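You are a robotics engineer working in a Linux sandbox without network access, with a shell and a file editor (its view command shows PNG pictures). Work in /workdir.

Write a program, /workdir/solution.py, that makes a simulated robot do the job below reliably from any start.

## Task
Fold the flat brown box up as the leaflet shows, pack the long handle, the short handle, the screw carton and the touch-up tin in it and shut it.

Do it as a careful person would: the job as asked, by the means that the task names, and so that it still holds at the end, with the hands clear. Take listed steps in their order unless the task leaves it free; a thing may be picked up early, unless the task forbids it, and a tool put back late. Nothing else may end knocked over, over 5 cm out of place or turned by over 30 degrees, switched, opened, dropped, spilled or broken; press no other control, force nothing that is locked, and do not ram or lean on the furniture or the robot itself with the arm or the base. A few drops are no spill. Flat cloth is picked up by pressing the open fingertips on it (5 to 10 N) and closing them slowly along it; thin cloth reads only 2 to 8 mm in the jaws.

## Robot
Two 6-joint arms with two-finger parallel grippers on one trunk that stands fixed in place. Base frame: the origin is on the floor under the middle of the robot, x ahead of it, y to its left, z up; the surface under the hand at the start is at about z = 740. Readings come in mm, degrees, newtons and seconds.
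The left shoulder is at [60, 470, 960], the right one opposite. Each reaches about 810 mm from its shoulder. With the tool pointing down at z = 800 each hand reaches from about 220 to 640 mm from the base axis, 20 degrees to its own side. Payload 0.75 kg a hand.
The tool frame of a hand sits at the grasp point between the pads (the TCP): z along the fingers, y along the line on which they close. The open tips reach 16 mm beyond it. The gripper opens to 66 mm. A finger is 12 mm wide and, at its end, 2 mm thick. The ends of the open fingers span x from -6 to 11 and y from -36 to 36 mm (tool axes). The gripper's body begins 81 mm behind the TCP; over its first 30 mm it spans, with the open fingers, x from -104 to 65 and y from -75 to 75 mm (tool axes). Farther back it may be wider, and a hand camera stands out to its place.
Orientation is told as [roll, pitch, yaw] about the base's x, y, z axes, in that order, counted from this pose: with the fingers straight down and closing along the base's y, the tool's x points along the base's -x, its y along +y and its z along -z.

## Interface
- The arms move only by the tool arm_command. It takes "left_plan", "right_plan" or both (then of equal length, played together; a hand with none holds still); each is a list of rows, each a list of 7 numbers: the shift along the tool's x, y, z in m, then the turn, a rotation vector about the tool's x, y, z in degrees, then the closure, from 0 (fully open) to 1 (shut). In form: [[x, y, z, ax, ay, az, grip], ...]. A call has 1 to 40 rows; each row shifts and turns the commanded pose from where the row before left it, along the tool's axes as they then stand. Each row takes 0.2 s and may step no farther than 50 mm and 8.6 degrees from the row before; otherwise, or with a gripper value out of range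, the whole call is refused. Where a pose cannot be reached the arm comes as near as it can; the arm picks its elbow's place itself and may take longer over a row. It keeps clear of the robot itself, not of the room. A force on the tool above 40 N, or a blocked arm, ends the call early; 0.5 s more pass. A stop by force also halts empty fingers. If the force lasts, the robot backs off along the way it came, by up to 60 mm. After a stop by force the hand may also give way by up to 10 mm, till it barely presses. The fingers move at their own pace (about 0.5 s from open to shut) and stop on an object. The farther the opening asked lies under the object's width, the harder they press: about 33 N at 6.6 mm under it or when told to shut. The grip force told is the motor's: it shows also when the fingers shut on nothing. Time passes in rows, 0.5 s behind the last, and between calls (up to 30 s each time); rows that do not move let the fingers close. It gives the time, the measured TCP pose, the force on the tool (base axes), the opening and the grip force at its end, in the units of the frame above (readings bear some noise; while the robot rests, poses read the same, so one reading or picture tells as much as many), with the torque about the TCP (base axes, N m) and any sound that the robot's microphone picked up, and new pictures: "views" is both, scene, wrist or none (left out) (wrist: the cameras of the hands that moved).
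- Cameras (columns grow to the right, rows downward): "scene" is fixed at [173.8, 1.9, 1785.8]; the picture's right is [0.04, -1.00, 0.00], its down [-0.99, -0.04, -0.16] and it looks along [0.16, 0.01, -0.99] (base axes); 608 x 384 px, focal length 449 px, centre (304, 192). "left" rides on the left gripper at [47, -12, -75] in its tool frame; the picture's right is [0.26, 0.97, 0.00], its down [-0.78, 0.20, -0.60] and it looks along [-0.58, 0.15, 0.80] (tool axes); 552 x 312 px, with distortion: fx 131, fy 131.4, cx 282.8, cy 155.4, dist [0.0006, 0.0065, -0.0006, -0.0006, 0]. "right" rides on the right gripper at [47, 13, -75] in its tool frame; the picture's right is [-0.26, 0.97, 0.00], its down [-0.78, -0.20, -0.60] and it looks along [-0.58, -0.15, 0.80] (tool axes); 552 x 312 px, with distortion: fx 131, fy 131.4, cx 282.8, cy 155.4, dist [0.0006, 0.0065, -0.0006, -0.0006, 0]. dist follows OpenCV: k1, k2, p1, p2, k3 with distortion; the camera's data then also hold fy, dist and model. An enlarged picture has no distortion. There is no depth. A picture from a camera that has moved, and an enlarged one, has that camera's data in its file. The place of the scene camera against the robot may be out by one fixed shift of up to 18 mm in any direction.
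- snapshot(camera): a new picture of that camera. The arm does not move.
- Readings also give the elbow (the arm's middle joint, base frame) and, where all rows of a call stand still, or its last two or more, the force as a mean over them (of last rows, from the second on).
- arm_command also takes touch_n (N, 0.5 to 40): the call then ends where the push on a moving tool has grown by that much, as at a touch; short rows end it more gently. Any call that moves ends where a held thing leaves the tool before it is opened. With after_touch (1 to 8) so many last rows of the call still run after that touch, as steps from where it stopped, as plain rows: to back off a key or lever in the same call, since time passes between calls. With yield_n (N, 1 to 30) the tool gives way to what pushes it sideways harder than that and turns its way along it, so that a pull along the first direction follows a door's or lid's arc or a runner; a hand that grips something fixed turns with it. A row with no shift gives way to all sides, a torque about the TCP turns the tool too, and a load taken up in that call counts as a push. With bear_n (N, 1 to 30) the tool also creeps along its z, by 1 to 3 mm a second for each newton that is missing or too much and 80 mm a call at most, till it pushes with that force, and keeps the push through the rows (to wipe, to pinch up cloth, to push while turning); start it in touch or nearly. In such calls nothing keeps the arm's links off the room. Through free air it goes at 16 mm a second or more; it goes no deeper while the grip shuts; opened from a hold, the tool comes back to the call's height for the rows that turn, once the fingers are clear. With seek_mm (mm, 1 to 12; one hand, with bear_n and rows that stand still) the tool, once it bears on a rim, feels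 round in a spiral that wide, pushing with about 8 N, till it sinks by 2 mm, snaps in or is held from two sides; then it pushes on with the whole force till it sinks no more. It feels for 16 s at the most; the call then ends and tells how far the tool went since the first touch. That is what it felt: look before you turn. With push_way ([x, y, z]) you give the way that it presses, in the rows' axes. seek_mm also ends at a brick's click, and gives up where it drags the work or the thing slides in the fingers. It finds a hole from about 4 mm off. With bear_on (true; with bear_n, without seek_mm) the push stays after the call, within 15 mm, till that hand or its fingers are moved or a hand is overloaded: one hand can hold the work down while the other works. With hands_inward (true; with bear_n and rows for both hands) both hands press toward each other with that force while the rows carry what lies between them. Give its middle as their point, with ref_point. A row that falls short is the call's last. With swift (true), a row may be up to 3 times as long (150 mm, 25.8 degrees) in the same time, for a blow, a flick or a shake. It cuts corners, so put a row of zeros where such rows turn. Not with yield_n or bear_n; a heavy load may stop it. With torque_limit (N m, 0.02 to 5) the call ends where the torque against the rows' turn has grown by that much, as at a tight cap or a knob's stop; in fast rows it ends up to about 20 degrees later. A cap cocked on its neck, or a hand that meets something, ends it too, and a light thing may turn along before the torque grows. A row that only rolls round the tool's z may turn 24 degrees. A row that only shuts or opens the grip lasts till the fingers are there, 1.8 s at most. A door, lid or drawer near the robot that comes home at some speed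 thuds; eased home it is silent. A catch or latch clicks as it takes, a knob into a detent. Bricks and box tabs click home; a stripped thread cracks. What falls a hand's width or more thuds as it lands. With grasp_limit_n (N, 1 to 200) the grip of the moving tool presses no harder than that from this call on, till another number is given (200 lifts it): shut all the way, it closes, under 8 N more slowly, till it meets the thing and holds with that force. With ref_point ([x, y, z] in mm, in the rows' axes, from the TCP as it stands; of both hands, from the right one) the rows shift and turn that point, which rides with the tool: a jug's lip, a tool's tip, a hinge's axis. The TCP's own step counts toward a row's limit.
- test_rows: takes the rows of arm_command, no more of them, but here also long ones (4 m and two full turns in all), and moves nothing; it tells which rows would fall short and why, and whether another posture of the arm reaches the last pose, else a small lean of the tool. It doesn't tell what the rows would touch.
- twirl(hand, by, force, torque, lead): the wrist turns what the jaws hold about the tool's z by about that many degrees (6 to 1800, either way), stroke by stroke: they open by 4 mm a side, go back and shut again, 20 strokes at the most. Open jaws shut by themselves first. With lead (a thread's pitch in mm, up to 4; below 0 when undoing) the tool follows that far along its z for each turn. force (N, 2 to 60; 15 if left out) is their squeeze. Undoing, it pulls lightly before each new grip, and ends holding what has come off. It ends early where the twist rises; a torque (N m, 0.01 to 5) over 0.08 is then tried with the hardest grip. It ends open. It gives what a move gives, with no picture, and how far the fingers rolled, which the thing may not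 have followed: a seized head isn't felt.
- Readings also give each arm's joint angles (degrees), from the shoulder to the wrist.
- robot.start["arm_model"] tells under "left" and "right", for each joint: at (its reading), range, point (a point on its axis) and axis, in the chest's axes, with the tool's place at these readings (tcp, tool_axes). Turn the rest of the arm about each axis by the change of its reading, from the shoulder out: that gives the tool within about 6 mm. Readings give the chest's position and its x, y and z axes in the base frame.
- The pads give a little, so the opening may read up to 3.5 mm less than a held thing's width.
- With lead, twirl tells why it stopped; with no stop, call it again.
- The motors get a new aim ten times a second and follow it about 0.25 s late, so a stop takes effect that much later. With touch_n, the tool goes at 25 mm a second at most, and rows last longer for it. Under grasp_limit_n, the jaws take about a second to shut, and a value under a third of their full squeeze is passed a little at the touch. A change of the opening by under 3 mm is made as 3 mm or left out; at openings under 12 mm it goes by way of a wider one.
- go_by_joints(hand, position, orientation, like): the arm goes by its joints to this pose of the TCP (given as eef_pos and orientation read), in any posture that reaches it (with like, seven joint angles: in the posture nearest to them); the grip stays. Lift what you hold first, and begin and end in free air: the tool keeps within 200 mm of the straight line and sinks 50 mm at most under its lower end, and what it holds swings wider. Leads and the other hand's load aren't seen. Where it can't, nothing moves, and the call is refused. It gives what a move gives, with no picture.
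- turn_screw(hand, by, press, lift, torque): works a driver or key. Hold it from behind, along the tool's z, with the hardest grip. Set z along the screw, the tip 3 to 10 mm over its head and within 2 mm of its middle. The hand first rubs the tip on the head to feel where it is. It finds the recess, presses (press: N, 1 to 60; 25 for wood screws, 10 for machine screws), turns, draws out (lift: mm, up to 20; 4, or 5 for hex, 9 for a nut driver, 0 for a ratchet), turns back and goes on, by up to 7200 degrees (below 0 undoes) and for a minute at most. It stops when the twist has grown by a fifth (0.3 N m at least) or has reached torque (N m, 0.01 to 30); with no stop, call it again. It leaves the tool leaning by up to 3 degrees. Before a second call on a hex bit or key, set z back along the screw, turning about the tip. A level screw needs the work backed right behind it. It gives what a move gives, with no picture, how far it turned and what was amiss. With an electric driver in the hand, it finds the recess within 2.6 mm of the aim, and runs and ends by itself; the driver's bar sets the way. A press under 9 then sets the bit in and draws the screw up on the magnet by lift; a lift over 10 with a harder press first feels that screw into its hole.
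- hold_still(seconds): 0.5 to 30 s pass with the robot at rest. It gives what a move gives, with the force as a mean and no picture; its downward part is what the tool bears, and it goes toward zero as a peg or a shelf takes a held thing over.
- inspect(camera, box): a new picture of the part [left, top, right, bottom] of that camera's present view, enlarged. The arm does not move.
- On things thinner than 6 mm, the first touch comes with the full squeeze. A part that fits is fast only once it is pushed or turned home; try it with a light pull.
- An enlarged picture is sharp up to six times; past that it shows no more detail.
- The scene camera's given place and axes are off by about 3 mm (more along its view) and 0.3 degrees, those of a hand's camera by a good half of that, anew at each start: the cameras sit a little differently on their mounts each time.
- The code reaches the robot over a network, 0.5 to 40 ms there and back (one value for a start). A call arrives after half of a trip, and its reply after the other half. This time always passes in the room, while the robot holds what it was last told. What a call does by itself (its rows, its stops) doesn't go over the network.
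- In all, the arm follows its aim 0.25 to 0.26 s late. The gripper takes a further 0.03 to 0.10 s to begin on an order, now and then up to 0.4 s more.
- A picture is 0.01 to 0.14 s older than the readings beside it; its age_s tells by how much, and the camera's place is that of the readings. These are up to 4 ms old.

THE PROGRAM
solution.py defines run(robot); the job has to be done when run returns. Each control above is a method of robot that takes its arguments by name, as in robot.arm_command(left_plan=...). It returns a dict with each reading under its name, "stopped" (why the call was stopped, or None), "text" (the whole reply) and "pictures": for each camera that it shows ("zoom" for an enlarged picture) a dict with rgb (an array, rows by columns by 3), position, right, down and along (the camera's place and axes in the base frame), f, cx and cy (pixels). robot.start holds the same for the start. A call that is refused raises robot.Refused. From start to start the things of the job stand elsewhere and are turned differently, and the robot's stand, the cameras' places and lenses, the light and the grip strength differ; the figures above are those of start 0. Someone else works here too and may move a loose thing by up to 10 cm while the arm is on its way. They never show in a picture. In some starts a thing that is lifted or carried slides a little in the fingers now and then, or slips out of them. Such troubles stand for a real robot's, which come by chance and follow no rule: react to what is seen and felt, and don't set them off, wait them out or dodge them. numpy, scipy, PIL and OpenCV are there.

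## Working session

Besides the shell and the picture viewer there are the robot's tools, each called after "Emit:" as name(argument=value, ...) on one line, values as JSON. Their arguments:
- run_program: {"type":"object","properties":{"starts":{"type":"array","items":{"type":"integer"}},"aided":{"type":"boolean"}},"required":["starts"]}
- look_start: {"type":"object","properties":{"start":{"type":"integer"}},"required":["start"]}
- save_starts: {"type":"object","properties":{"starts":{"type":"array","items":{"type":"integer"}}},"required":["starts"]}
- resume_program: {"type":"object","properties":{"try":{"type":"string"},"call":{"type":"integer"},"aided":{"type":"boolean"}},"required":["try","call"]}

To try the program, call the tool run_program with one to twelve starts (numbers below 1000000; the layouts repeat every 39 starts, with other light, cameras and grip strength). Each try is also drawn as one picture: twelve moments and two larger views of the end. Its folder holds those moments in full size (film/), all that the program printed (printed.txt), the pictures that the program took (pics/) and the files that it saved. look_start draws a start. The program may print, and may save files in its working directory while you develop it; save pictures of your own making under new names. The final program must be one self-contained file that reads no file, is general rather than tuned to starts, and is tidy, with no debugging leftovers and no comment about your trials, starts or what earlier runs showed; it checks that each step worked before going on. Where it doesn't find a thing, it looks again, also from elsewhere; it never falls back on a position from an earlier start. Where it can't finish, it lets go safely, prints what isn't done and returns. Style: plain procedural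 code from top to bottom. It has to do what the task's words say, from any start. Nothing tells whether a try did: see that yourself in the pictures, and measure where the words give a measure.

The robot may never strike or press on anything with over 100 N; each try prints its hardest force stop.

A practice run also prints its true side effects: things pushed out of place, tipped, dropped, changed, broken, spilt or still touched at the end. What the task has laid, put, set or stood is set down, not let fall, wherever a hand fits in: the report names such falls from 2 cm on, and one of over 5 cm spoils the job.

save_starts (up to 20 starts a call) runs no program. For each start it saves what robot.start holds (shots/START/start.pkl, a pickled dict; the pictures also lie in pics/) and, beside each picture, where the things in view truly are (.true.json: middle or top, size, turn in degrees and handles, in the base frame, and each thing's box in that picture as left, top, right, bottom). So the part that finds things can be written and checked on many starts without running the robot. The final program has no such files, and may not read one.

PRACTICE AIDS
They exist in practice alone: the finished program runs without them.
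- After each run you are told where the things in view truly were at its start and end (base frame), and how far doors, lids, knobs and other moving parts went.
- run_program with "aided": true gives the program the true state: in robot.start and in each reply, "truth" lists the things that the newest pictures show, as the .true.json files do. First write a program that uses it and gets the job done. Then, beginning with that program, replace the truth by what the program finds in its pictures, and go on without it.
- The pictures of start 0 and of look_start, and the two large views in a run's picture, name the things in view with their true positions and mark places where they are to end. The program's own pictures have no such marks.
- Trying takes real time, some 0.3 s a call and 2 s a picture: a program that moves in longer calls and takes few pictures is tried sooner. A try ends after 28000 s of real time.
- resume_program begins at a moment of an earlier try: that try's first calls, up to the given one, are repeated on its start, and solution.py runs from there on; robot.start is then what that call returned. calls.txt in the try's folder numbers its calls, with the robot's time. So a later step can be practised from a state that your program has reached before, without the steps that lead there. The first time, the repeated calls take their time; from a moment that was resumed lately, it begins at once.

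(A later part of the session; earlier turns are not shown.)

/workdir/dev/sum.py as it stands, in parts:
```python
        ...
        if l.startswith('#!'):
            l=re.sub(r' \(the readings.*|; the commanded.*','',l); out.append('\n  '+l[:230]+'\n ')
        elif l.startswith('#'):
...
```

Emit:
run_program(starts=[155,166,167,183,184,187,191,192], aided=true)

```text
start 155: the program ran to its end; ended at 1026 s after 450 calls; force stops 0; side effects: none; picture: runs/091_start155/film.png
truly, at the start (base frame, mm): flat brown box middle [378.0, 200.0, 741.0], turned 14.0 degrees; long handle middle [440.0, -78.0, 748.0], turned -163.0 degrees; flat brown box inside top [378.0, 201.0, 743.0], turned 14.0 degrees; short handle middle [301.0, -162.0, 748.0], turned -171.0 degrees; screw carton middle [603.0, -135.0, 750.0], turned -174.0 degrees; touch-up tin middle [421.0, -178.0, 751.0], turned 112.0 degrees; flat brown box front wall middle [407.0, 87.0, 741.0], turned to -0.0 degrees (shut 90.0, open 0.0); flat brown box left front ear middle [286.0, 55.0, 741.0], turned to -0.0 degrees (shut 90.0, open 0.0); flat brown box left side middle [256.0, 169.0, 741.0], turned to 0.0 degrees (shut 90.0, open 0.0); flat brown box wall top middle [414.0, 61.0, 741.0], turned to -0.0 degrees (shut 90.0, open 0.0); flat brown box inner wall middle [420.0, 35.0, 741.0], turned to 0.0 degrees (shut 90.0, open 0.0); flat brown box back wall middle [349.0, 312.0, 741.0], turned to -0.0 degrees (shut 90.0, open 0.0); flat brown box left back ear middle [228.0, 280.0, 741.0], turned to 0.0 degrees (shut 90.0, open 0.0); flat brown box right front ear middle [529.0, 117.0, 741.0], turned to -0.0 degrees (shut 90.0, open 0.0); flat brown box right side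 middle [500.0, 231.0, 741.0], turned to 0.0 degrees (shut 90.0, open 0.0); flat brown box right back ear middle [471.0, 342.0, 741.0], turned to 0.0 degrees (shut 90.0, open 0.0)
truly, at the end (base frame, mm): flat brown box middle [407.0, -70.0, 741.0], turned -6.0 degrees; flat brown box inside top [407.0, -68.0, 743.0], turned -6.0 degrees; screw carton middle [388.0, -112.0, 753.0], turned -4.0 degrees; flat brown box wall top middle [398.0, -158.0, 790.0], turned to 85.2 degrees (shut 90.0, open 0.0); flat brown box front wall middle [398.0, -161.0, 766.0], turned to 89.3 degrees (shut 90.0, open 0.0); flat brown box lid flap middle [399.0, -150.0, 769.0], turned to 87.7 degrees (shut 90.0, open 0.0); flat brown box inner wall middle [398.0, -154.0, 767.0], turned to 93.9 degrees (shut 90.0, open 0.0); flat brown box right front ear middle [525.0, -181.0, 765.0], turned to -68.6 degrees (shut 90.0, open 0.0); flat brown box lid middle [407.0, -64.0, 789.0], turned to 92.1 degrees (shut 90.0, open 0.0); flat brown box right lid wing middle [501.0, -76.0, 771.0], turned to 98.0 degrees (shut 90.0, open 0.0); flat brown box right side middle [508.0, -80.0, 766.0], turned to 89.7 degrees (shut 90.0, open 0.0); flat brown box left lid wing middle [312.0, -57.0, 770.0], turned to 93.3 degrees (shut 90.0, open 0.0); flat brown box left side middle [306.0, -60.0, 766.0], turned to 89.6 degrees (shut 90.0, open 0.0); flat brown box back wall middle [416.0, 22.0, 766.0], turned to 88.2 degrees (shut 90.0, open 0.0); flat brown box left back ear middle [341.0, 22.0, 766.0], turned to 95.9 degrees (shut 90.0, open 0.0); leaflet middle [690.0, 147.0, 873.0], turned -102.0 degrees
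truly, parts that move: flat brown box front wall turns from 90 (shut) to 0 (open) degrees: -0 at the start, -0 to 89.9 on the way, 89.3 at the end; flat brown box left front ear turns from 90 (shut) to 0 (open) degrees: -0 at the start, -24.4 to 154.8 on the way, 89.6 at the end; flat brown box left side turns from 90 (shut) to 0 (open) degrees: 0 at the start, 0 to 146.9 on the way, 89.6 at the end; flat brown box wall top turns from 90 (shut) to 0 (open) degrees: -0 at the start, -0 to 91.4 on the way, 85.2 at the end; flat brown box inner wall turns from 90 (shut) to 0 (open) degrees: 0 at the start, 0 to 109.1 on the way, 93.9 at the end; flat brown box back wall turns from 90 (shut) to 0 (open) degrees: -0 at the start, -0 to 91 on the way, 88.2 at the end; flat brown box left back ear turns from 90 (shut) to 0 (open) degrees: 0 at the start, -24.7 to 172 on the way, 95.9 at the end; flat brown box right front ear turns from 90 (shut) to 0 (open) degrees: -0 at the start, -80.7 to 0.4 on the way, -68.6 at the end

start 166: the program ran to its end; ended at 1189 s after 532 calls; force stops 0; side effects: none; picture: runs/091_start166/film.png
truly, at the start (base frame, mm): flat brown box middle [279.0, 131.0, 741.0], turned -20.0 degrees; long handle middle [227.0, -133.0, 748.0], turned 15.0 degrees; flat brown box inside top [279.0, 132.0, 743.0], turned -20.0 degrees; short handle middle [375.0, -159.0, 748.0], turned 99.0 degrees; screw carton middle [520.0, -169.0, 750.0], turned -21.0 degrees; touch-up tin middle [371.0, -315.0, 751.0], turned 135.0 degrees; flat brown box right side middle [397.0, 87.0, 741.0], turned to 0.0 degrees (shut 90.0, open 0.0); flat brown box right front ear middle [356.0, -23.0, 741.0], turned to -0.0 degrees (shut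 90.0, open 0.0); flat brown box front wall middle [239.0, 22.0, 741.0], turned to -0.0 degrees (shut 90.0, open 0.0); flat brown box wall top middle [229.0, -3.0, 741.0], turned to -0.0 degrees (shut 90.0, open 0.0); flat brown box inner wall middle [220.0, -29.0, 741.0], turned to 0.0 degrees (shut 90.0, open 0.0); flat brown box right back ear middle [436.0, 196.0, 741.0], turned to 0.0 degrees (shut 90.0, open 0.0); flat brown box back wall middle [319.0, 239.0, 741.0], turned to -0.0 degrees (shut 90.0, open 0.0); leaflet middle [622.0, 131.0, 873.0], turned -89.0 degrees; flat brown box left side middle [161.0, 174.0, 741.0], turned to 0.0 degrees (shut 90.0, open 0.0); flat brown box left back ear middle [201.0, 282.0, 741.0], turned to 0.0 degrees (shut 90.0, open 0.0)
truly, at the end (base frame, mm): flat brown box middle [383.0, -58.0, 741.0], turned 0.0 degrees; flat brown box inside top [383.0, -56.0, 743.0], turned 0.0 degrees; flat brown box wall top middle [382.0, -147.0, 790.0], turned to 88.4 degrees (shut 90.0, open 0.0); flat brown box front wall middle [382.0, -150.0, 766.0], turned to 89.4 degrees (shut 90.0, open 0.0); flat brown box lid flap middle [382.0, -139.0, 770.0], turned to 87.7 degrees (shut 90.0, open 0.0); flat brown box inner wall middle [382.0, -143.0, 766.0], turned to 90.8 degrees (shut 90.0, open 0.0); flat brown box lid middle [383.0, -51.0, 790.0], turned to 92.0 degrees (shut 90.0, open 0.0); flat brown box left lid wing middle [287.0, -54.0, 771.0], turned to 93.2 degrees (shut 90.0, open 0.0); flat brown box right lid wing middle [477.0, -55.0, 771.0], turned to 97.2 degrees (shut 90.0, open 0.0); flat brown box left side middle [282.0, -57.0, 766.0], turned to 91.6 degrees (shut 90.0, open 0.0); flat brown box right side middle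 [484.0, -59.0, 766.0], turned to 89.6 degrees (shut 90.0, open 0.0); flat brown box back wall middle [383.0, 34.0, 766.0], turned to 87.9 degrees (shut 90.0, open 0.0); leaflet middle [633.0, 128.0, 873.0], turned -91.0 degrees; flat brown box right back ear middle [458.0, 28.0, 766.0], turned to 94.2 degrees (shut 90.0, open 0.0); flat brown box left back ear middle [309.0, 28.0, 765.0], turned to 95.9 degrees (shut 90.0, open 0.0); packed carton middle [715.0, -352.0, 890.0], turned -95.0 degrees
truly, parts that move: flat brown box right side turns from 90 (shut) to 0 (open) degrees: 0 at the start, 0 to 144 on the way, 89.6 at the end; flat brown box right front ear turns from 90 (shut) to 0 (open) degrees: -0 at the start, -16.4 to 149.4 on the way, 89.6 at the end; flat brown box front wall turns from 90 (shut) to 0 (open) degrees: -0 at the start, -0 to 90.6 on the way, 89.4 at the end; flat brown box wall top turns from 90 (shut) to 0 (open) degrees: -0 at the start, -0 to 97.1 on the way, 88.4 at the end; flat brown box inner wall turns from 90 (shut) to 0 (open) degrees: 0 at the start, 0 to 101.1 on the way, 90.8 at the end; flat brown box right back ear turns from 90 (shut) to 0 (open) degrees: 0 at the start, -16.7 to 172 on the way, 94.2 at the end; flat brown box back wall turns from 90 (shut) to 0 (open) degrees: -0 at the start, -3.2 to 90.7 on the way, 87.9 at the end; flat brown box left side turns from 90 (shut) to 0 (open) degrees: 0 at the start, 0 to 153 on the way, 91.6 at the end

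start 167: the program ran to its end; ended at 840 s after 339 calls; force stops 0; side effects: none; picture: runs/091_start167/film.png
truly, at the start (base frame, mm): flat brown box middle [447.0, 151.0, 741.0], turned -12.0 degrees; long handle middle [404.0, -164.0, 748.0], turned -57.0 degrees; flat brown box inside top [447.0, 152.0, 743.0], turned -12.0 degrees; short handle middle [523.0, -286.0, 748.0], turned -79.0 degrees; screw carton middle [547.0, -118.0, 750.0], turned -30.0 degrees; touch-up tin middle [406.0, -336.0, 751.0], turned -86.0 degrees; flat brown box left front ear middle [300.0, 62.0, 741.0], turned to -0.0 degrees (shut 90.0, open 0.0); flat brown box front wall middle [423.0, 37.0, 741.0], turned to -0.0 degrees (shut 90.0, open 0.0); flat brown box left side middle [324.0, 177.0, 741.0], turned to 0.0 degrees (shut 90.0, open 0.0); flat brown box wall top middle [417.0, 11.0, 741.0], turned to -0.0 degrees (shut 90.0, open 0.0); flat brown box inner wall middle [411.0, -16.0, 741.0], turned to 0.0 degrees (shut 90.0, open 0.0); flat brown box left back ear middle [349.0, 290.0, 741.0], turned to 0.0 degrees (shut 90.0, open 0.0); flat brown box right front ear middle [545.0, 9.0, 741.0], turned to -0.0 degrees (shut 90.0, open 0.0); flat brown box back wall middle [471.0, 264.0, 741.0], turned to -0.0 degrees (shut 90.0, open 0.0); flat brown box right side middle [570.0, 124.0, 741.0], turned to 0.0 degrees (shut 90.0, open 0.0); flat brown box right back ear middle [594.0, 237.0, 741.0], turned to 0.0 degrees (shut 90.0, open 0.0)
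truly, at the end (base frame, mm): flat brown box middle [400.0, -62.0, 742.0], turned 3.0 degrees; long handle middle [387.0, -227.0, 748.0], turned 180.0 degrees; flat brown box inside top [400.0, -60.0, 743.0], turned 3.0 degrees; short handle middle [523.0, -286.0, 748.0], turned -79.0 degrees; screw carton middle [469.0, -309.0, 750.0], turned -90.0 degrees; touch-up tin middle [406.0, -336.0, 751.0], turned -86.0 degrees; flat brown box wall top middle [404.0, -150.0, 790.0], turned to 90.4 degrees (shut 90.0, open 0.0); flat brown box front wall middle [405.0, -154.0, 766.0], turned to 89.4 degrees (shut 90.0, open 0.0); flat brown box inner wall middle [404.0, -147.0, 766.0], turned to 88.7 degrees (shut 90.0, open 0.0); flat brown box lid flap middle [383.0, 270.0, 742.0], turned to 0.4 degrees (shut 90.0, open 0.0); flat brown box lid middle [389.0, 164.0, 741.0], turned to 0.0 degrees (shut 90.0, open 0.0); flat brown box left lid wing middle [294.0, 162.0, 760.0], turned to 98.2 degrees (shut 90.0, open 0.0); flat brown box right lid wing middle [503.0, 173.0, 748.0], turned to 21.9 degrees (shut 90.0, open 0.0); flat brown box left side middle [299.0, -67.0, 766.0], turned to 90.2 degrees (shut 90.0, open 0.0); flat brown box right side middle [502.0, -57.0, 766.0], turned to 89.3 degrees (shut 90.0, open 0.0); flat brown box back wall middle [394.0, 54.0, 742.0], turned to -0.0 degrees (shut 90.0, open 0.0)
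truly, parts that move: flat brown box left front ear turns from 90 (shut) to 0 (open) degrees: -0 at the start, -28 to 157.8 on the way, 89.6 at the end; flat brown box front wall turns from 90 (shut) to 0 (open) degrees: -0 at the start, -0 to 90.6 on the way, 89.4 at the end; flat brown box left side turns from 90 (shut) to 0 (open) degrees: 0 at the start, 0 to 148.7 on the way, 90.2 at the end; flat brown box wall top turns from 90 (shut) to 0 (open) degrees: -0 at the start, -0 to 97 on the way, 90.4 at the end; flat brown box inner wall turns from 90 (shut) to 0 (open) degrees: 0 at the start, 0 to 109.7 on the way, 88.7 at the end; flat brown box left back ear turns from 90 (shut) to 0 (open) degrees: 0 at the start, -28.2 to 172 on the way, 97 at the end; flat brown box right front ear turns from 90 (shut) to 0 (open) degrees: -0 at the start, -19.7 to 147.9 on the way, 89.6 at the end; flat brown box back wall turns from 90 (shut) to 0 (open) degrees: -0 at the start, -10.4 to 18.3 on the way, -0 at the end

start 183: the program ran to its end; ended at 1046 s after 470 calls; force stops 1, the hardest at 40 N; side effects: none; picture: runs/091_start183/film.png
truly, at the start (base frame, mm): flat brown box middle [371.0, 148.0, 741.0], turned 7.0 degrees; long handle middle [557.0, -128.0, 748.0], turned 176.0 degrees; flat brown box inside top [371.0, 149.0, 743.0], turned 7.0 degrees; short handle middle [368.0, -127.0, 748.0], turned 27.0 degrees; screw carton middle [304.0, -224.0, 750.0], turned 141.0 degrees; touch-up tin middle [507.0, -63.0, 751.0], turned -155.0 degrees; flat brown box back wall middle [358.0, 263.0, 741.0], turned to -0.0 degrees (shut 90.0, open 0.0); flat brown box right side middle [496.0, 162.0, 741.0], turned to 0.0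 degrees (shut 90.0, open 0.0); flat brown box left side middle [247.0, 133.0, 741.0], turned to 0.0 degrees (shut 90.0, open 0.0); flat brown box right back ear middle [482.0, 277.0, 741.0], turned to 0.0 degrees (shut 90.0, open 0.0); flat brown box front wall middle [385.0, 33.0, 741.0], turned to -0.0 degrees (shut 90.0, open 0.0); flat brown box left back ear middle [233.0, 247.0, 741.0], turned to 0.0 degrees (shut 90.0, open 0.0); flat brown box wall top middle [388.0, 6.0, 741.0], turned to -0.0 degrees (shut 90.0, open 0.0); flat brown box lid middle [345.0, 372.0, 741.0], turned to 0.0 degrees (shut 90.0, open 0.0); flat brown box right front ear middle [510.0, 46.0, 741.0], turned to -0.0 degrees (shut 90.0, open 0.0); flat brown box inner wall middle [391.0, -21.0, 741.0], turned to 0.0 degrees (shut 90.0, open 0.0)
truly, at the end (base frame, mm): flat brown box middle [395.0, -58.0, 741.0], turned -2.0 degrees; flat brown box inside top [395.0, -57.0, 743.0], turned -2.0 degrees; short handle middle [367.0, -55.0, 751.0], turned -2.0 degrees; flat brown box wall top middle [393.0, -147.0, 790.0], turned to 85.1 degrees (shut 90.0, open 0.0); flat brown box front wall middle [393.0, -150.0, 766.0], turned to 89.4 degrees (shut 90.0, open 0.0); flat brown box lid flap middle [393.0, -139.0, 769.0], turned to 87.5 degrees (shut 90.0, open 0.0); flat brown box inner wall middle [393.0, -143.0, 767.0], turned to 94.0 degrees (shut 90.0, open 0.0); flat brown box lid middle [395.0, -52.0, 789.0], turned to 92.2 degrees (shut 90.0, open 0.0); flat brown box right lid wing middle [490.0, -57.0, 771.0], turned to 98.3 degrees (shut 90.0, open 0.0); flat brown box left lid wing middle [300.0, -52.0, 771.0], turned to 93.8 degrees (shut 90.0, open 0.0); flat brown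 box right side middle [497.0, -61.0, 766.0], turned to 89.6 degrees (shut 90.0, open 0.0); flat brown box left side middle [294.0, -56.0, 766.0], turned to 91.5 degrees (shut 90.0, open 0.0); flat brown box back wall middle [398.0, 34.0, 766.0], turned to 88.0 degrees (shut 90.0, open 0.0); flat brown box left back ear middle [324.0, 29.0, 765.0], turned to 95.9 degrees (shut 90.0, open 0.0); flat brown box right back ear middle [472.0, 26.0, 766.0], turned to 94.1 degrees (shut 90.0, open 0.0); leaflet middle [719.0, 267.0, 873.0], turned -81.0 degrees
truly, parts that move: flat brown box back wall turns from 90 (shut) to 0 (open) degrees: -0 at the start, -0 to 90.7 on the way, 88 at the end; flat brown box right side turns from 90 (shut) to 0 (open) degrees: 0 at the start, 0 to 148.1 on the way, 89.6 at the end; flat brown box left side turns from 90 (shut) to 0 (open) degrees: 0 at the start, 0 to 148.2 on the way, 91.5 at the end; flat brown box right back ear turns from 90 (shut) to 0 (open) degrees: 0 at the start, -32.8 to 172 on the way, 94.1 at the end; flat brown box front wall turns from 90 (shut) to 0 (open) degrees: -0 at the start, -0 to 90.6 on the way, 89.4 at the end; flat brown box left back ear turns from 90 (shut) to 0 (open) degrees: 0 at the start, -27.5 to 172 on the way, 95.9 at the end; flat brown box wall top turns from 90 (shut) to 0 (open) degrees: -0 at the start, -0 to 91.5 on the way, 85.1 at the end; flat brown box lid turns from 90 (shut) to 0 (open) degrees: 0 at the start, -2.1 to 92.2 on the way, 92.2 at the end

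start 184: the program ran to its end; ended at 1044 s after 446 calls; force stops 0; side effects: long handle was dropped, not set down; long handle was let fall 7 cm into its place; picture: runs/091_start184/film.png
truly, at the start (base frame, mm): flat brown box middle [407.0, 261.0, 741.0], turned 27.0 degrees; long handle middle [375.0, -19.0, 748.0], turned -51.0 degrees; flat brown box inside top [406.0, 262.0, 743.0], turned 27.0 degrees; short handle middle [509.0, -120.0, 748.0], turned 19.0 degrees; screw carton middle [258.0, -82.0, 750.0], turned -16.0 degrees; touch-up tin middle [359.0, -249.0, 751.0], turned 127.0 degrees; flat brown box back wall middle [354.0, 364.0, 741.0], turned to -0.0 degrees (shut 90.0, open 0.0); flat brown box left side middle [295.0, 203.0, 741.0], turned to 0.0 degrees (shut 90.0, open 0.0); flat brown box front wall middle [460.0, 158.0, 741.0], turned to -0.0 degrees (shut 90.0, open 0.0); flat brown box right side middle [519.0, 318.0, 741.0], turned to 0.0 degrees (shut 90.0, open 0.0); flat brown box left back ear middle [243.0, 306.0, 741.0], turned to 0.0 degrees (shut 90.0, open 0.0); flat brown box wall top middle [472.0, 133.0, 741.0], turned to -0.0 degrees (shut 90.0, open 0.0); flat brown box right back ear middle [466.0, 420.0, 741.0], turned to 0.0 degrees (shut 90.0, open 0.0); flat brown box left front ear middle [349.0, 99.0, 741.0], turned to -0.0 degrees (shut 90.0, open 0.0); flat brown box inner wall middle [485.0, 109.0, 741.0], turned to 0.0 degrees (shut 90.0, open 0.0); flat brown box right front ear middle [572.0, 214.0, 741.0], turned to -0.0 degrees (shut 90.0, open 0.0)
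truly, at the end (base frame, mm): flat brown box middle [404.0, -42.0, 741.0], turned -4.0 degrees; flat brown box inside top [404.0, -40.0, 743.0], turned -4.0 degrees; flat brown box wall top middle [398.0, -130.0, 790.0], turned to 88.9 degrees (shut 90.0, open 0.0); flat brown box front wall middle [398.0, -133.0, 766.0], turned to 89.4 degrees (shut 90.0, open 0.0); flat brown box lid flap middle [399.0, -122.0, 770.0], turned to 87.8 degrees (shut 90.0, open 0.0); flat brown box inner wall middle [399.0, -126.0, 766.0], turned to 90.3 degrees (shut 90.0, open 0.0); flat brown box lid middle [405.0, -35.0, 790.0], turned to 91.9 degrees (shut 90.0, open 0.0); flat brown box right lid wing middle [498.0, -44.0, 771.0], turned to 98.3 degrees (shut 90.0, open 0.0); flat brown box right side middle [506.0, -48.0, 766.0], turned to 89.6 degrees (shut 90.0, open 0.0); flat brown box left lid wing middle [308.0, -32.0, 771.0], turned to 92.7 degrees (shut 90.0, open 0.0); flat brown box left side middle [303.0, -35.0, 766.0], turned to 91.5 degrees (shut 90.0, open 0.0); flat brown box back wall middle [410.0, 51.0, 766.0], turned to 87.9 degrees (shut 90.0, open 0.0); flat brown box left back ear middle [336.0, 49.0, 765.0], turned to 95.9 degrees (shut 90.0, open 0.0); flat brown box right back ear middle [484.0, 40.0, 766.0], turned to 94.2 degrees (shut 90.0, open 0.0); leaflet middle [712.0, 163.0, 873.0], turned -99.0 degrees; packed carton middle [765.0, -252.0, 890.0], turned -95.0 degrees
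truly, parts that move: flat brown box back wall turns from 90 (shut) to 0 (open) degrees: -0 at the start, -6.9 to 90.7 on the way, 87.9 at the end; flat brown box left side turns from 90 (shut) to 0 (open) degrees: 0 at the start, 0 to 148.7 on the way, 91.5 at the end; flat brown box front wall turns from 90 (shut) to 0 (open) degrees: -0 at the start, -0 to 90.6 on the way, 89.4 at the end; flat brown box right side turns from 90 (shut) to 0 (open) degrees: 0 at the start, 0 to 145.7 on the way, 89.6 at the end; flat brown box left back ear turns from 90 (shut) to 0 (open) degrees: 0 at the start, -28.2 to 172 on the way, 95.9 at the end; flat brown box wall top turns from 90 (shut) to 0 (open) degrees: -0 at the start, -0 to 97.1 on the way, 88.9 at the end; flat brown box right back ear turns from 90 (shut) to 0 (open) degrees: 0 at the start, -21 to 172 on the way, 94.2 at the end; flat brown box left front ear turns from 90 (shut) to 0 (open) degrees: -0 at the start, -28 to 157.4 on the way, 89.6 at the end

start 187: the program ran to its end; ended at 1096 s after 476 calls; force stops 0; side effects: none; picture: runs/091_start187/film.png
truly, at the start (base frame, mm): flat brown box middle [310.0, 235.0, 741.0], turned 0.0 degrees; long handle middle [474.0, -26.0, 748.0], turned -2.0 degrees; flat brown box inside top [310.0, 236.0, 743.0], turned 0.0 degrees; short handle middle [582.0, -174.0, 748.0], turned -110.0 degrees; screw carton middle [405.0, -183.0, 750.0], turned 180.0 degrees; touch-up tin middle [296.0, -71.0, 751.0], turned 44.0 degrees; flat brown box right front ear middle [435.0, 116.0, 741.0], turned to -0.0 degrees (shut 90.0, open 0.0); flat brown box right side middle [436.0, 234.0, 741.0], turned to 0.0 degrees (shut 90.0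, open 0.0); flat brown box front wall middle [310.0, 119.0, 741.0], turned to -0.0 degrees (shut 90.0, open 0.0); flat brown box wall top middle [310.0, 91.0, 741.0], turned to -0.0 degrees (shut 90.0, open 0.0); flat brown box inner wall middle [309.0, 65.0, 741.0], turned to 0.0 degrees (shut 90.0, open 0.0); flat brown box right back ear middle [437.0, 349.0, 741.0], turned to 0.0 degrees (shut 90.0, open 0.0); flat brown box back wall middle [311.0, 350.0, 741.0], turned to -0.0 degrees (shut 90.0, open 0.0); flat brown box left front ear middle [184.0, 118.0, 741.0], turned to -0.0 degrees (shut 90.0, open 0.0); leaflet middle [661.0, 240.0, 873.0], turned -90.0 degrees; flat brown box left side middle [185.0, 235.0, 741.0], turned to 0.0 degrees (shut 90.0, open 0.0)
truly, at the end (base frame, mm): flat brown box middle [395.0, -59.0, 741.0], turned -2.0 degrees; flat brown box inside top [395.0, -58.0, 743.0], turned -2.0 degrees; short handle middle [367.0, -58.0, 751.0], turned -2.0 degrees; flat brown box wall top middle [392.0, -148.0, 790.0], turned to 85.8 degrees (shut 90.0, open 0.0); flat brown box lid flap middle [392.0, -140.0, 771.0], turned to 87.9 degrees (shut 90.0, open 0.0); flat brown box front wall middle [392.0, -151.0, 766.0], turned to 89.4 degrees (shut 90.0, open 0.0); flat brown box inner wall middle [392.0, -144.0, 766.0], turned to 93.4 degrees (shut 90.0, open 0.0); flat brown box lid middle [395.0, -53.0, 790.0], turned to 91.8 degrees (shut 90.0, open 0.0); flat brown box right lid wing middle [489.0, -59.0, 771.0], turned to 98.2 degrees (shut 90.0, open 0.0); flat brown box left lid wing middle [299.0, -53.0, 771.0], turned to 93.3 degrees (shut 90.0, open 0.0); flat brown box right side middle [496.0, -62.0, 766.0], turned to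 89.7 degrees (shut 90.0, open 0.0); flat brown box left side middle [294.0, -56.0, 766.0], turned to 91.5 degrees (shut 90.0, open 0.0); leaflet middle [664.0, 240.0, 873.0], turned -90.0 degrees; flat brown box back wall middle [397.0, 33.0, 766.0], turned to 87.9 degrees (shut 90.0, open 0.0); flat brown box left back ear middle [323.0, 28.0, 765.0], turned to 96.1 degrees (shut 90.0, open 0.0); flat brown box right back ear middle [472.0, 25.0, 766.0], turned to 94.2 degrees (shut 90.0, open 0.0)
truly, parts that move: flat brown box right front ear turns from 90 (shut) to 0 (open) degrees: -0 at the start, -21.8 to 144.9 on the way, 89.6 at the end; flat brown box right side turns from 90 (shut) to 0 (open) degrees: 0 at the start, 0 to 146.2 on the way, 89.7 at the end; flat brown box front wall turns from 90 (shut) to 0 (open) degrees: -0 at the start, -0 to 90.6 on the way, 89.4 at the end; flat brown box wall top turns from 90 (shut) to 0 (open) degrees: -0 at the start, -0 to 97.6 on the way, 85.8 at the end; flat brown box inner wall turns from 90 (shut) to 0 (open) degrees: 0 at the start, 0 to 110 on the way, 93.4 at the end; flat brown box right back ear turns from 90 (shut) to 0 (open) degrees: 0 at the start, -22 to 172 on the way, 94.2 at the end; flat brown box back wall turns from 90 (shut) to 0 (open) degrees: -0 at the start, -1.6 to 90.8 on the way, 87.9 at the end; flat brown box left front ear turns from 90 (shut) to 0 (open) degrees: -0 at the start, -27 to 156.4 on the way, 89.6 at the end

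start 191: the program ran to its end; ended at 1047 s after 468 calls; force stops 0; side effects: none; picture: runs/091_start191/film.png
truly, at the start (base frame, mm): flat brown box middle [387.0, 274.0, 741.0], turned 16.0 degrees; long handle middle [433.0, -22.0, 748.0], turned -10.0 degrees; flat brown box inside top [387.0, 276.0, 743.0], turned 16.0 degrees; short handle middle [459.0, -157.0, 748.0], turned 136.0 degrees; screw carton middle [573.0, -108.0, 750.0], turned -60.0 degrees; touch-up tin middle [263.0, -241.0, 751.0], turned 63.0 degrees; flat brown box front wall middle [419.0, 163.0, 741.0], turned to -0.0 degrees (shut 90.0, open 0.0); flat brown box wall top middle [426.0, 137.0, 741.0], turned to -0.0 degrees (shut 90.0, open 0.0); flat brown box inner wall middle [434.0, 111.0, 741.0], turned to 0.0 degrees (shut 90.0, open 0.0); flat brown box left front ear middle [299.0, 127.0, 741.0], turned to -0.0 degrees (shut 90.0, open 0.0); flat brown box left side middle [266.0, 240.0, 741.0], turned to 0.0 degrees (shut 90.0, open 0.0); flat brown box right front ear middle [540.0, 196.0, 741.0], turned to -0.0 degrees (shut 90.0, open 0.0); flat brown box right side middle [508.0, 309.0, 741.0], turned to 0.0 degrees (shut 90.0, open 0.0); flat brown box back wall middle [356.0, 386.0, 741.0], turned to -0.0 degrees (shut 90.0, open 0.0); leaflet middle [683.0, 233.0, 873.0], turned -84.0 degrees; flat brown box left back ear middle [235.0, 351.0, 741.0], turned to 0.0 degrees (shut 90.0, open 0.0)
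truly, at the end (base frame, mm): flat brown box middle [394.0, -59.0, 741.0], turned -2.0 degrees; flat brown box inside top [394.0, -57.0, 743.0], turned -2.0 degrees; flat brown box wall top middle [392.0, -147.0, 790.0], turned to 85.2 degrees (shut 90.0, open 0.0); flat brown box front wall middle [391.0, -151.0, 766.0], turned to 89.4 degrees (shut 90.0, open 0.0); flat brown box lid flap middle [392.0, -139.0, 769.0], turned to 87.5 degrees (shut 90.0, open 0.0); flat brown box inner wall middle [392.0, -144.0, 767.0], turned to 94.0 degrees (shut 90.0, open 0.0); flat brown box lid middle [394.0, -52.0, 789.0], turned to 92.3 degrees (shut 90.0, open 0.0); flat brown box right lid wing middle [489.0, -58.0, 771.0], turned to 98.1 degrees (shut 90.0, open 0.0); flat brown box right side middle [496.0, -62.0, 766.0], turned to 89.6 degrees (shut 90.0, open 0.0); flat brown box left lid wing middle [298.0, -52.0, 770.0], turned to 93.2 degrees (shut 90.0, open 0.0); flat brown box left side middle [293.0, -56.0, 766.0], turned to 91.5 degrees (shut 90.0, open 0.0); flat brown box back wall middle [397.0, 34.0, 766.0], turned to 87.9 degrees (shut 90.0, open 0.0); leaflet middle [683.0, 233.0, 873.0], turned -84.0 degrees; flat brown box left back ear middle [323.0, 29.0, 765.0], turned to 95.7 degrees (shut 90.0, open 0.0); flat brown box right back ear middle [472.0, 25.0, 766.0], turned to 94.1 degrees (shut 90.0, open 0.0); packed carton middle [765.0, -252.0, 890.0], turned -95.0 degrees
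truly, parts that move: flat brown box front wall turns from 90 (shut) to 0 (open) degrees: -0 at the start, -0 to 90.6 on the way, 89.4 at the end; flat brown box wall top turns from 90 (shut) to 0 (open) degrees: -0 at the start, -0 to 92.7 on the way, 85.2 at the end; flat brown box inner wall turns from 90 (shut) to 0 (open) degrees: 0 at the start, 0 to 109.9 on the way, 94 at the end; flat brown box left front ear turns from 90 (shut) to 0 (open) degrees: -0 at the start, -24.9 to 157.1 on the way, 89.6 at the end; flat brown box left side turns from 90 (shut) to 0 (open) degrees: 0 at the start, 0 to 147.3 on the way, 91.5 at the end; flat brown box right front ear turns from 90 (shut) to 0 (open) degrees: -0 at the start, -20 to 150.6 on the way, 89.6 at the end; flat brown box right side turns from 90 (shut) to 0 (open) degrees: 0 at the start, 0 to 145.4 on the way, 89.6 at the end; flat brown box back wall turns from 90 (shut) to 0 (open) degrees: -0 at the start, -4.4 to 90.7 on the way, 87.9 at the end

start 192: the program ran to its end; ended at 973 s after 436 calls; force stops 0; side effects: none; picture: runs/091_start192/film.png
truly, at the start (base frame, mm): flat brown box middle [401.0, 183.0, 741.0], turned 26.0 degrees; long handle middle [570.0, -100.0, 748.0], turned 102.0 degrees; flat brown box inside top [400.0, 185.0, 743.0], turned 26.0 degrees; short handle middle [486.0, -240.0, 748.0], turned 43.0 degrees; screw carton middle [338.0, -80.0, 750.0], turned -175.0 degrees; touch-up tin middle [300.0, -140.0, 751.0], turned -8.0 degrees; flat brown box front wall middle [453.0, 79.0, 741.0], turned to -0.0 degrees (shut 90.0, open 0.0); flat brown box left side middle [289.0, 127.0, 741.0], turned to 0.0 degrees (shut 90.0, open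 0.0); flat brown box wall top middle [465.0, 55.0, 741.0], turned to -0.0 degrees (shut 90.0, open 0.0); flat brown box left front ear middle [341.0, 22.0, 741.0], turned to -0.0 degrees (shut 90.0, open 0.0); flat brown box inner wall middle [477.0, 31.0, 741.0], turned to -0.0 degrees (shut 90.0, open 0.0); flat brown box back wall middle [350.0, 287.0, 741.0], turned to -0.0 degrees (shut 90.0, open 0.0); flat brown box right side middle [514.0, 239.0, 741.0], turned to 0.0 degrees (shut 90.0, open 0.0); flat brown box right front ear middle [566.0, 134.0, 741.0], turned to -0.0 degrees (shut 90.0, open 0.0); flat brown box left back ear middle [237.0, 230.0, 741.0], turned to 0.0 degrees (shut 90.0, open 0.0); flat brown box right back ear middle [462.0, 342.0, 741.0], turned to 0.0 degrees (shut 90.0, open 0.0)
truly, at the end (base frame, mm): flat brown box middle [398.0, -66.0, 741.0], turned -3.0 degrees; flat brown box inside top [398.0, -65.0, 743.0], turned -3.0 degrees; flat brown box wall top middle [393.0, -155.0, 790.0], turned to 82.2 degrees (shut 90.0, open 0.0); flat brown box front wall middle [393.0, -158.0, 766.0], turned to 89.5 degrees (shut 90.0, open 0.0); flat brown box lid flap middle [393.0, -147.0, 769.0], turned to 87.7 degrees (shut 90.0, open 0.0); flat brown box inner wall middle [393.0, -151.0, 767.0], turned to 96.9 degrees (shut 90.0, open 0.0); flat brown box right front ear middle [465.0, -158.0, 766.0], turned to 89.6 degrees (shut 90.0, open 0.0); flat brown box lid middle [398.0, -60.0, 789.0], turned to 92.1 degrees (shut 90.0, open 0.0); flat brown box right lid wing middle [492.0, -68.0, 771.0], turned to 98.0 degrees (shut 90.0, open 0.0); flat brown box right side middle [499.0, -72.0, 766.0], turned to 89.6 degrees (shut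 90.0, open 0.0); flat brown box left lid wing middle [302.0, -58.0, 770.0], turned to 93.8 degrees (shut 90.0, open 0.0); flat brown box left side middle [297.0, -61.0, 766.0], turned to 91.5 degrees (shut 90.0, open 0.0); flat brown box back wall middle [402.0, 26.0, 766.0], turned to 88.1 degrees (shut 90.0, open 0.0); flat brown box left back ear middle [328.0, 22.0, 765.0], turned to 96.5 degrees (shut 90.0, open 0.0); flat brown box right back ear middle [477.0, 15.0, 766.0], turned to 95.1 degrees (shut 90.0, open 0.0); leaflet middle [741.0, 128.0, 873.0], turned -85.0 degrees
truly, parts that move: flat brown box front wall turns from 90 (shut) to 0 (open) degrees: -0 at the start, -0 to 90.6 on the way, 89.5 at the end; flat brown box left side turns from 90 (shut) to 0 (open) degrees: 0 at the start, 0 to 149.1 on the way, 91.5 at the end; flat brown box wall top turns from 90 (shut) to 0 (open) degrees: -0 at the start, -0 to 86.9 on the way, 82.2 at the end; flat brown box left front ear turns from 90 (shut) to 0 (open) degrees: -0 at the start, -29.1 to 156.5 on the way, 89.6 at the end; flat brown box inner wall turns from 90 (shut) to 0 (open) degrees: -0 at the start, -0 to 112 on the way, 96.9 at the end; flat brown box back wall turns from 90 (shut) to 0 (open) degrees: -0 at the start, -5.3 to 90.7 on the way, 88.1 at the end; flat brown box right side turns from 90 (shut) to 0 (open) degrees: 0 at the start, 0 to 151.9 on the way, 89.6 at the end; flat brown box right front ear turns from 90 (shut) to 0 (open) degrees: -0 at the start, -46.3 to 155.5 on the way, 89.6 at the end
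```

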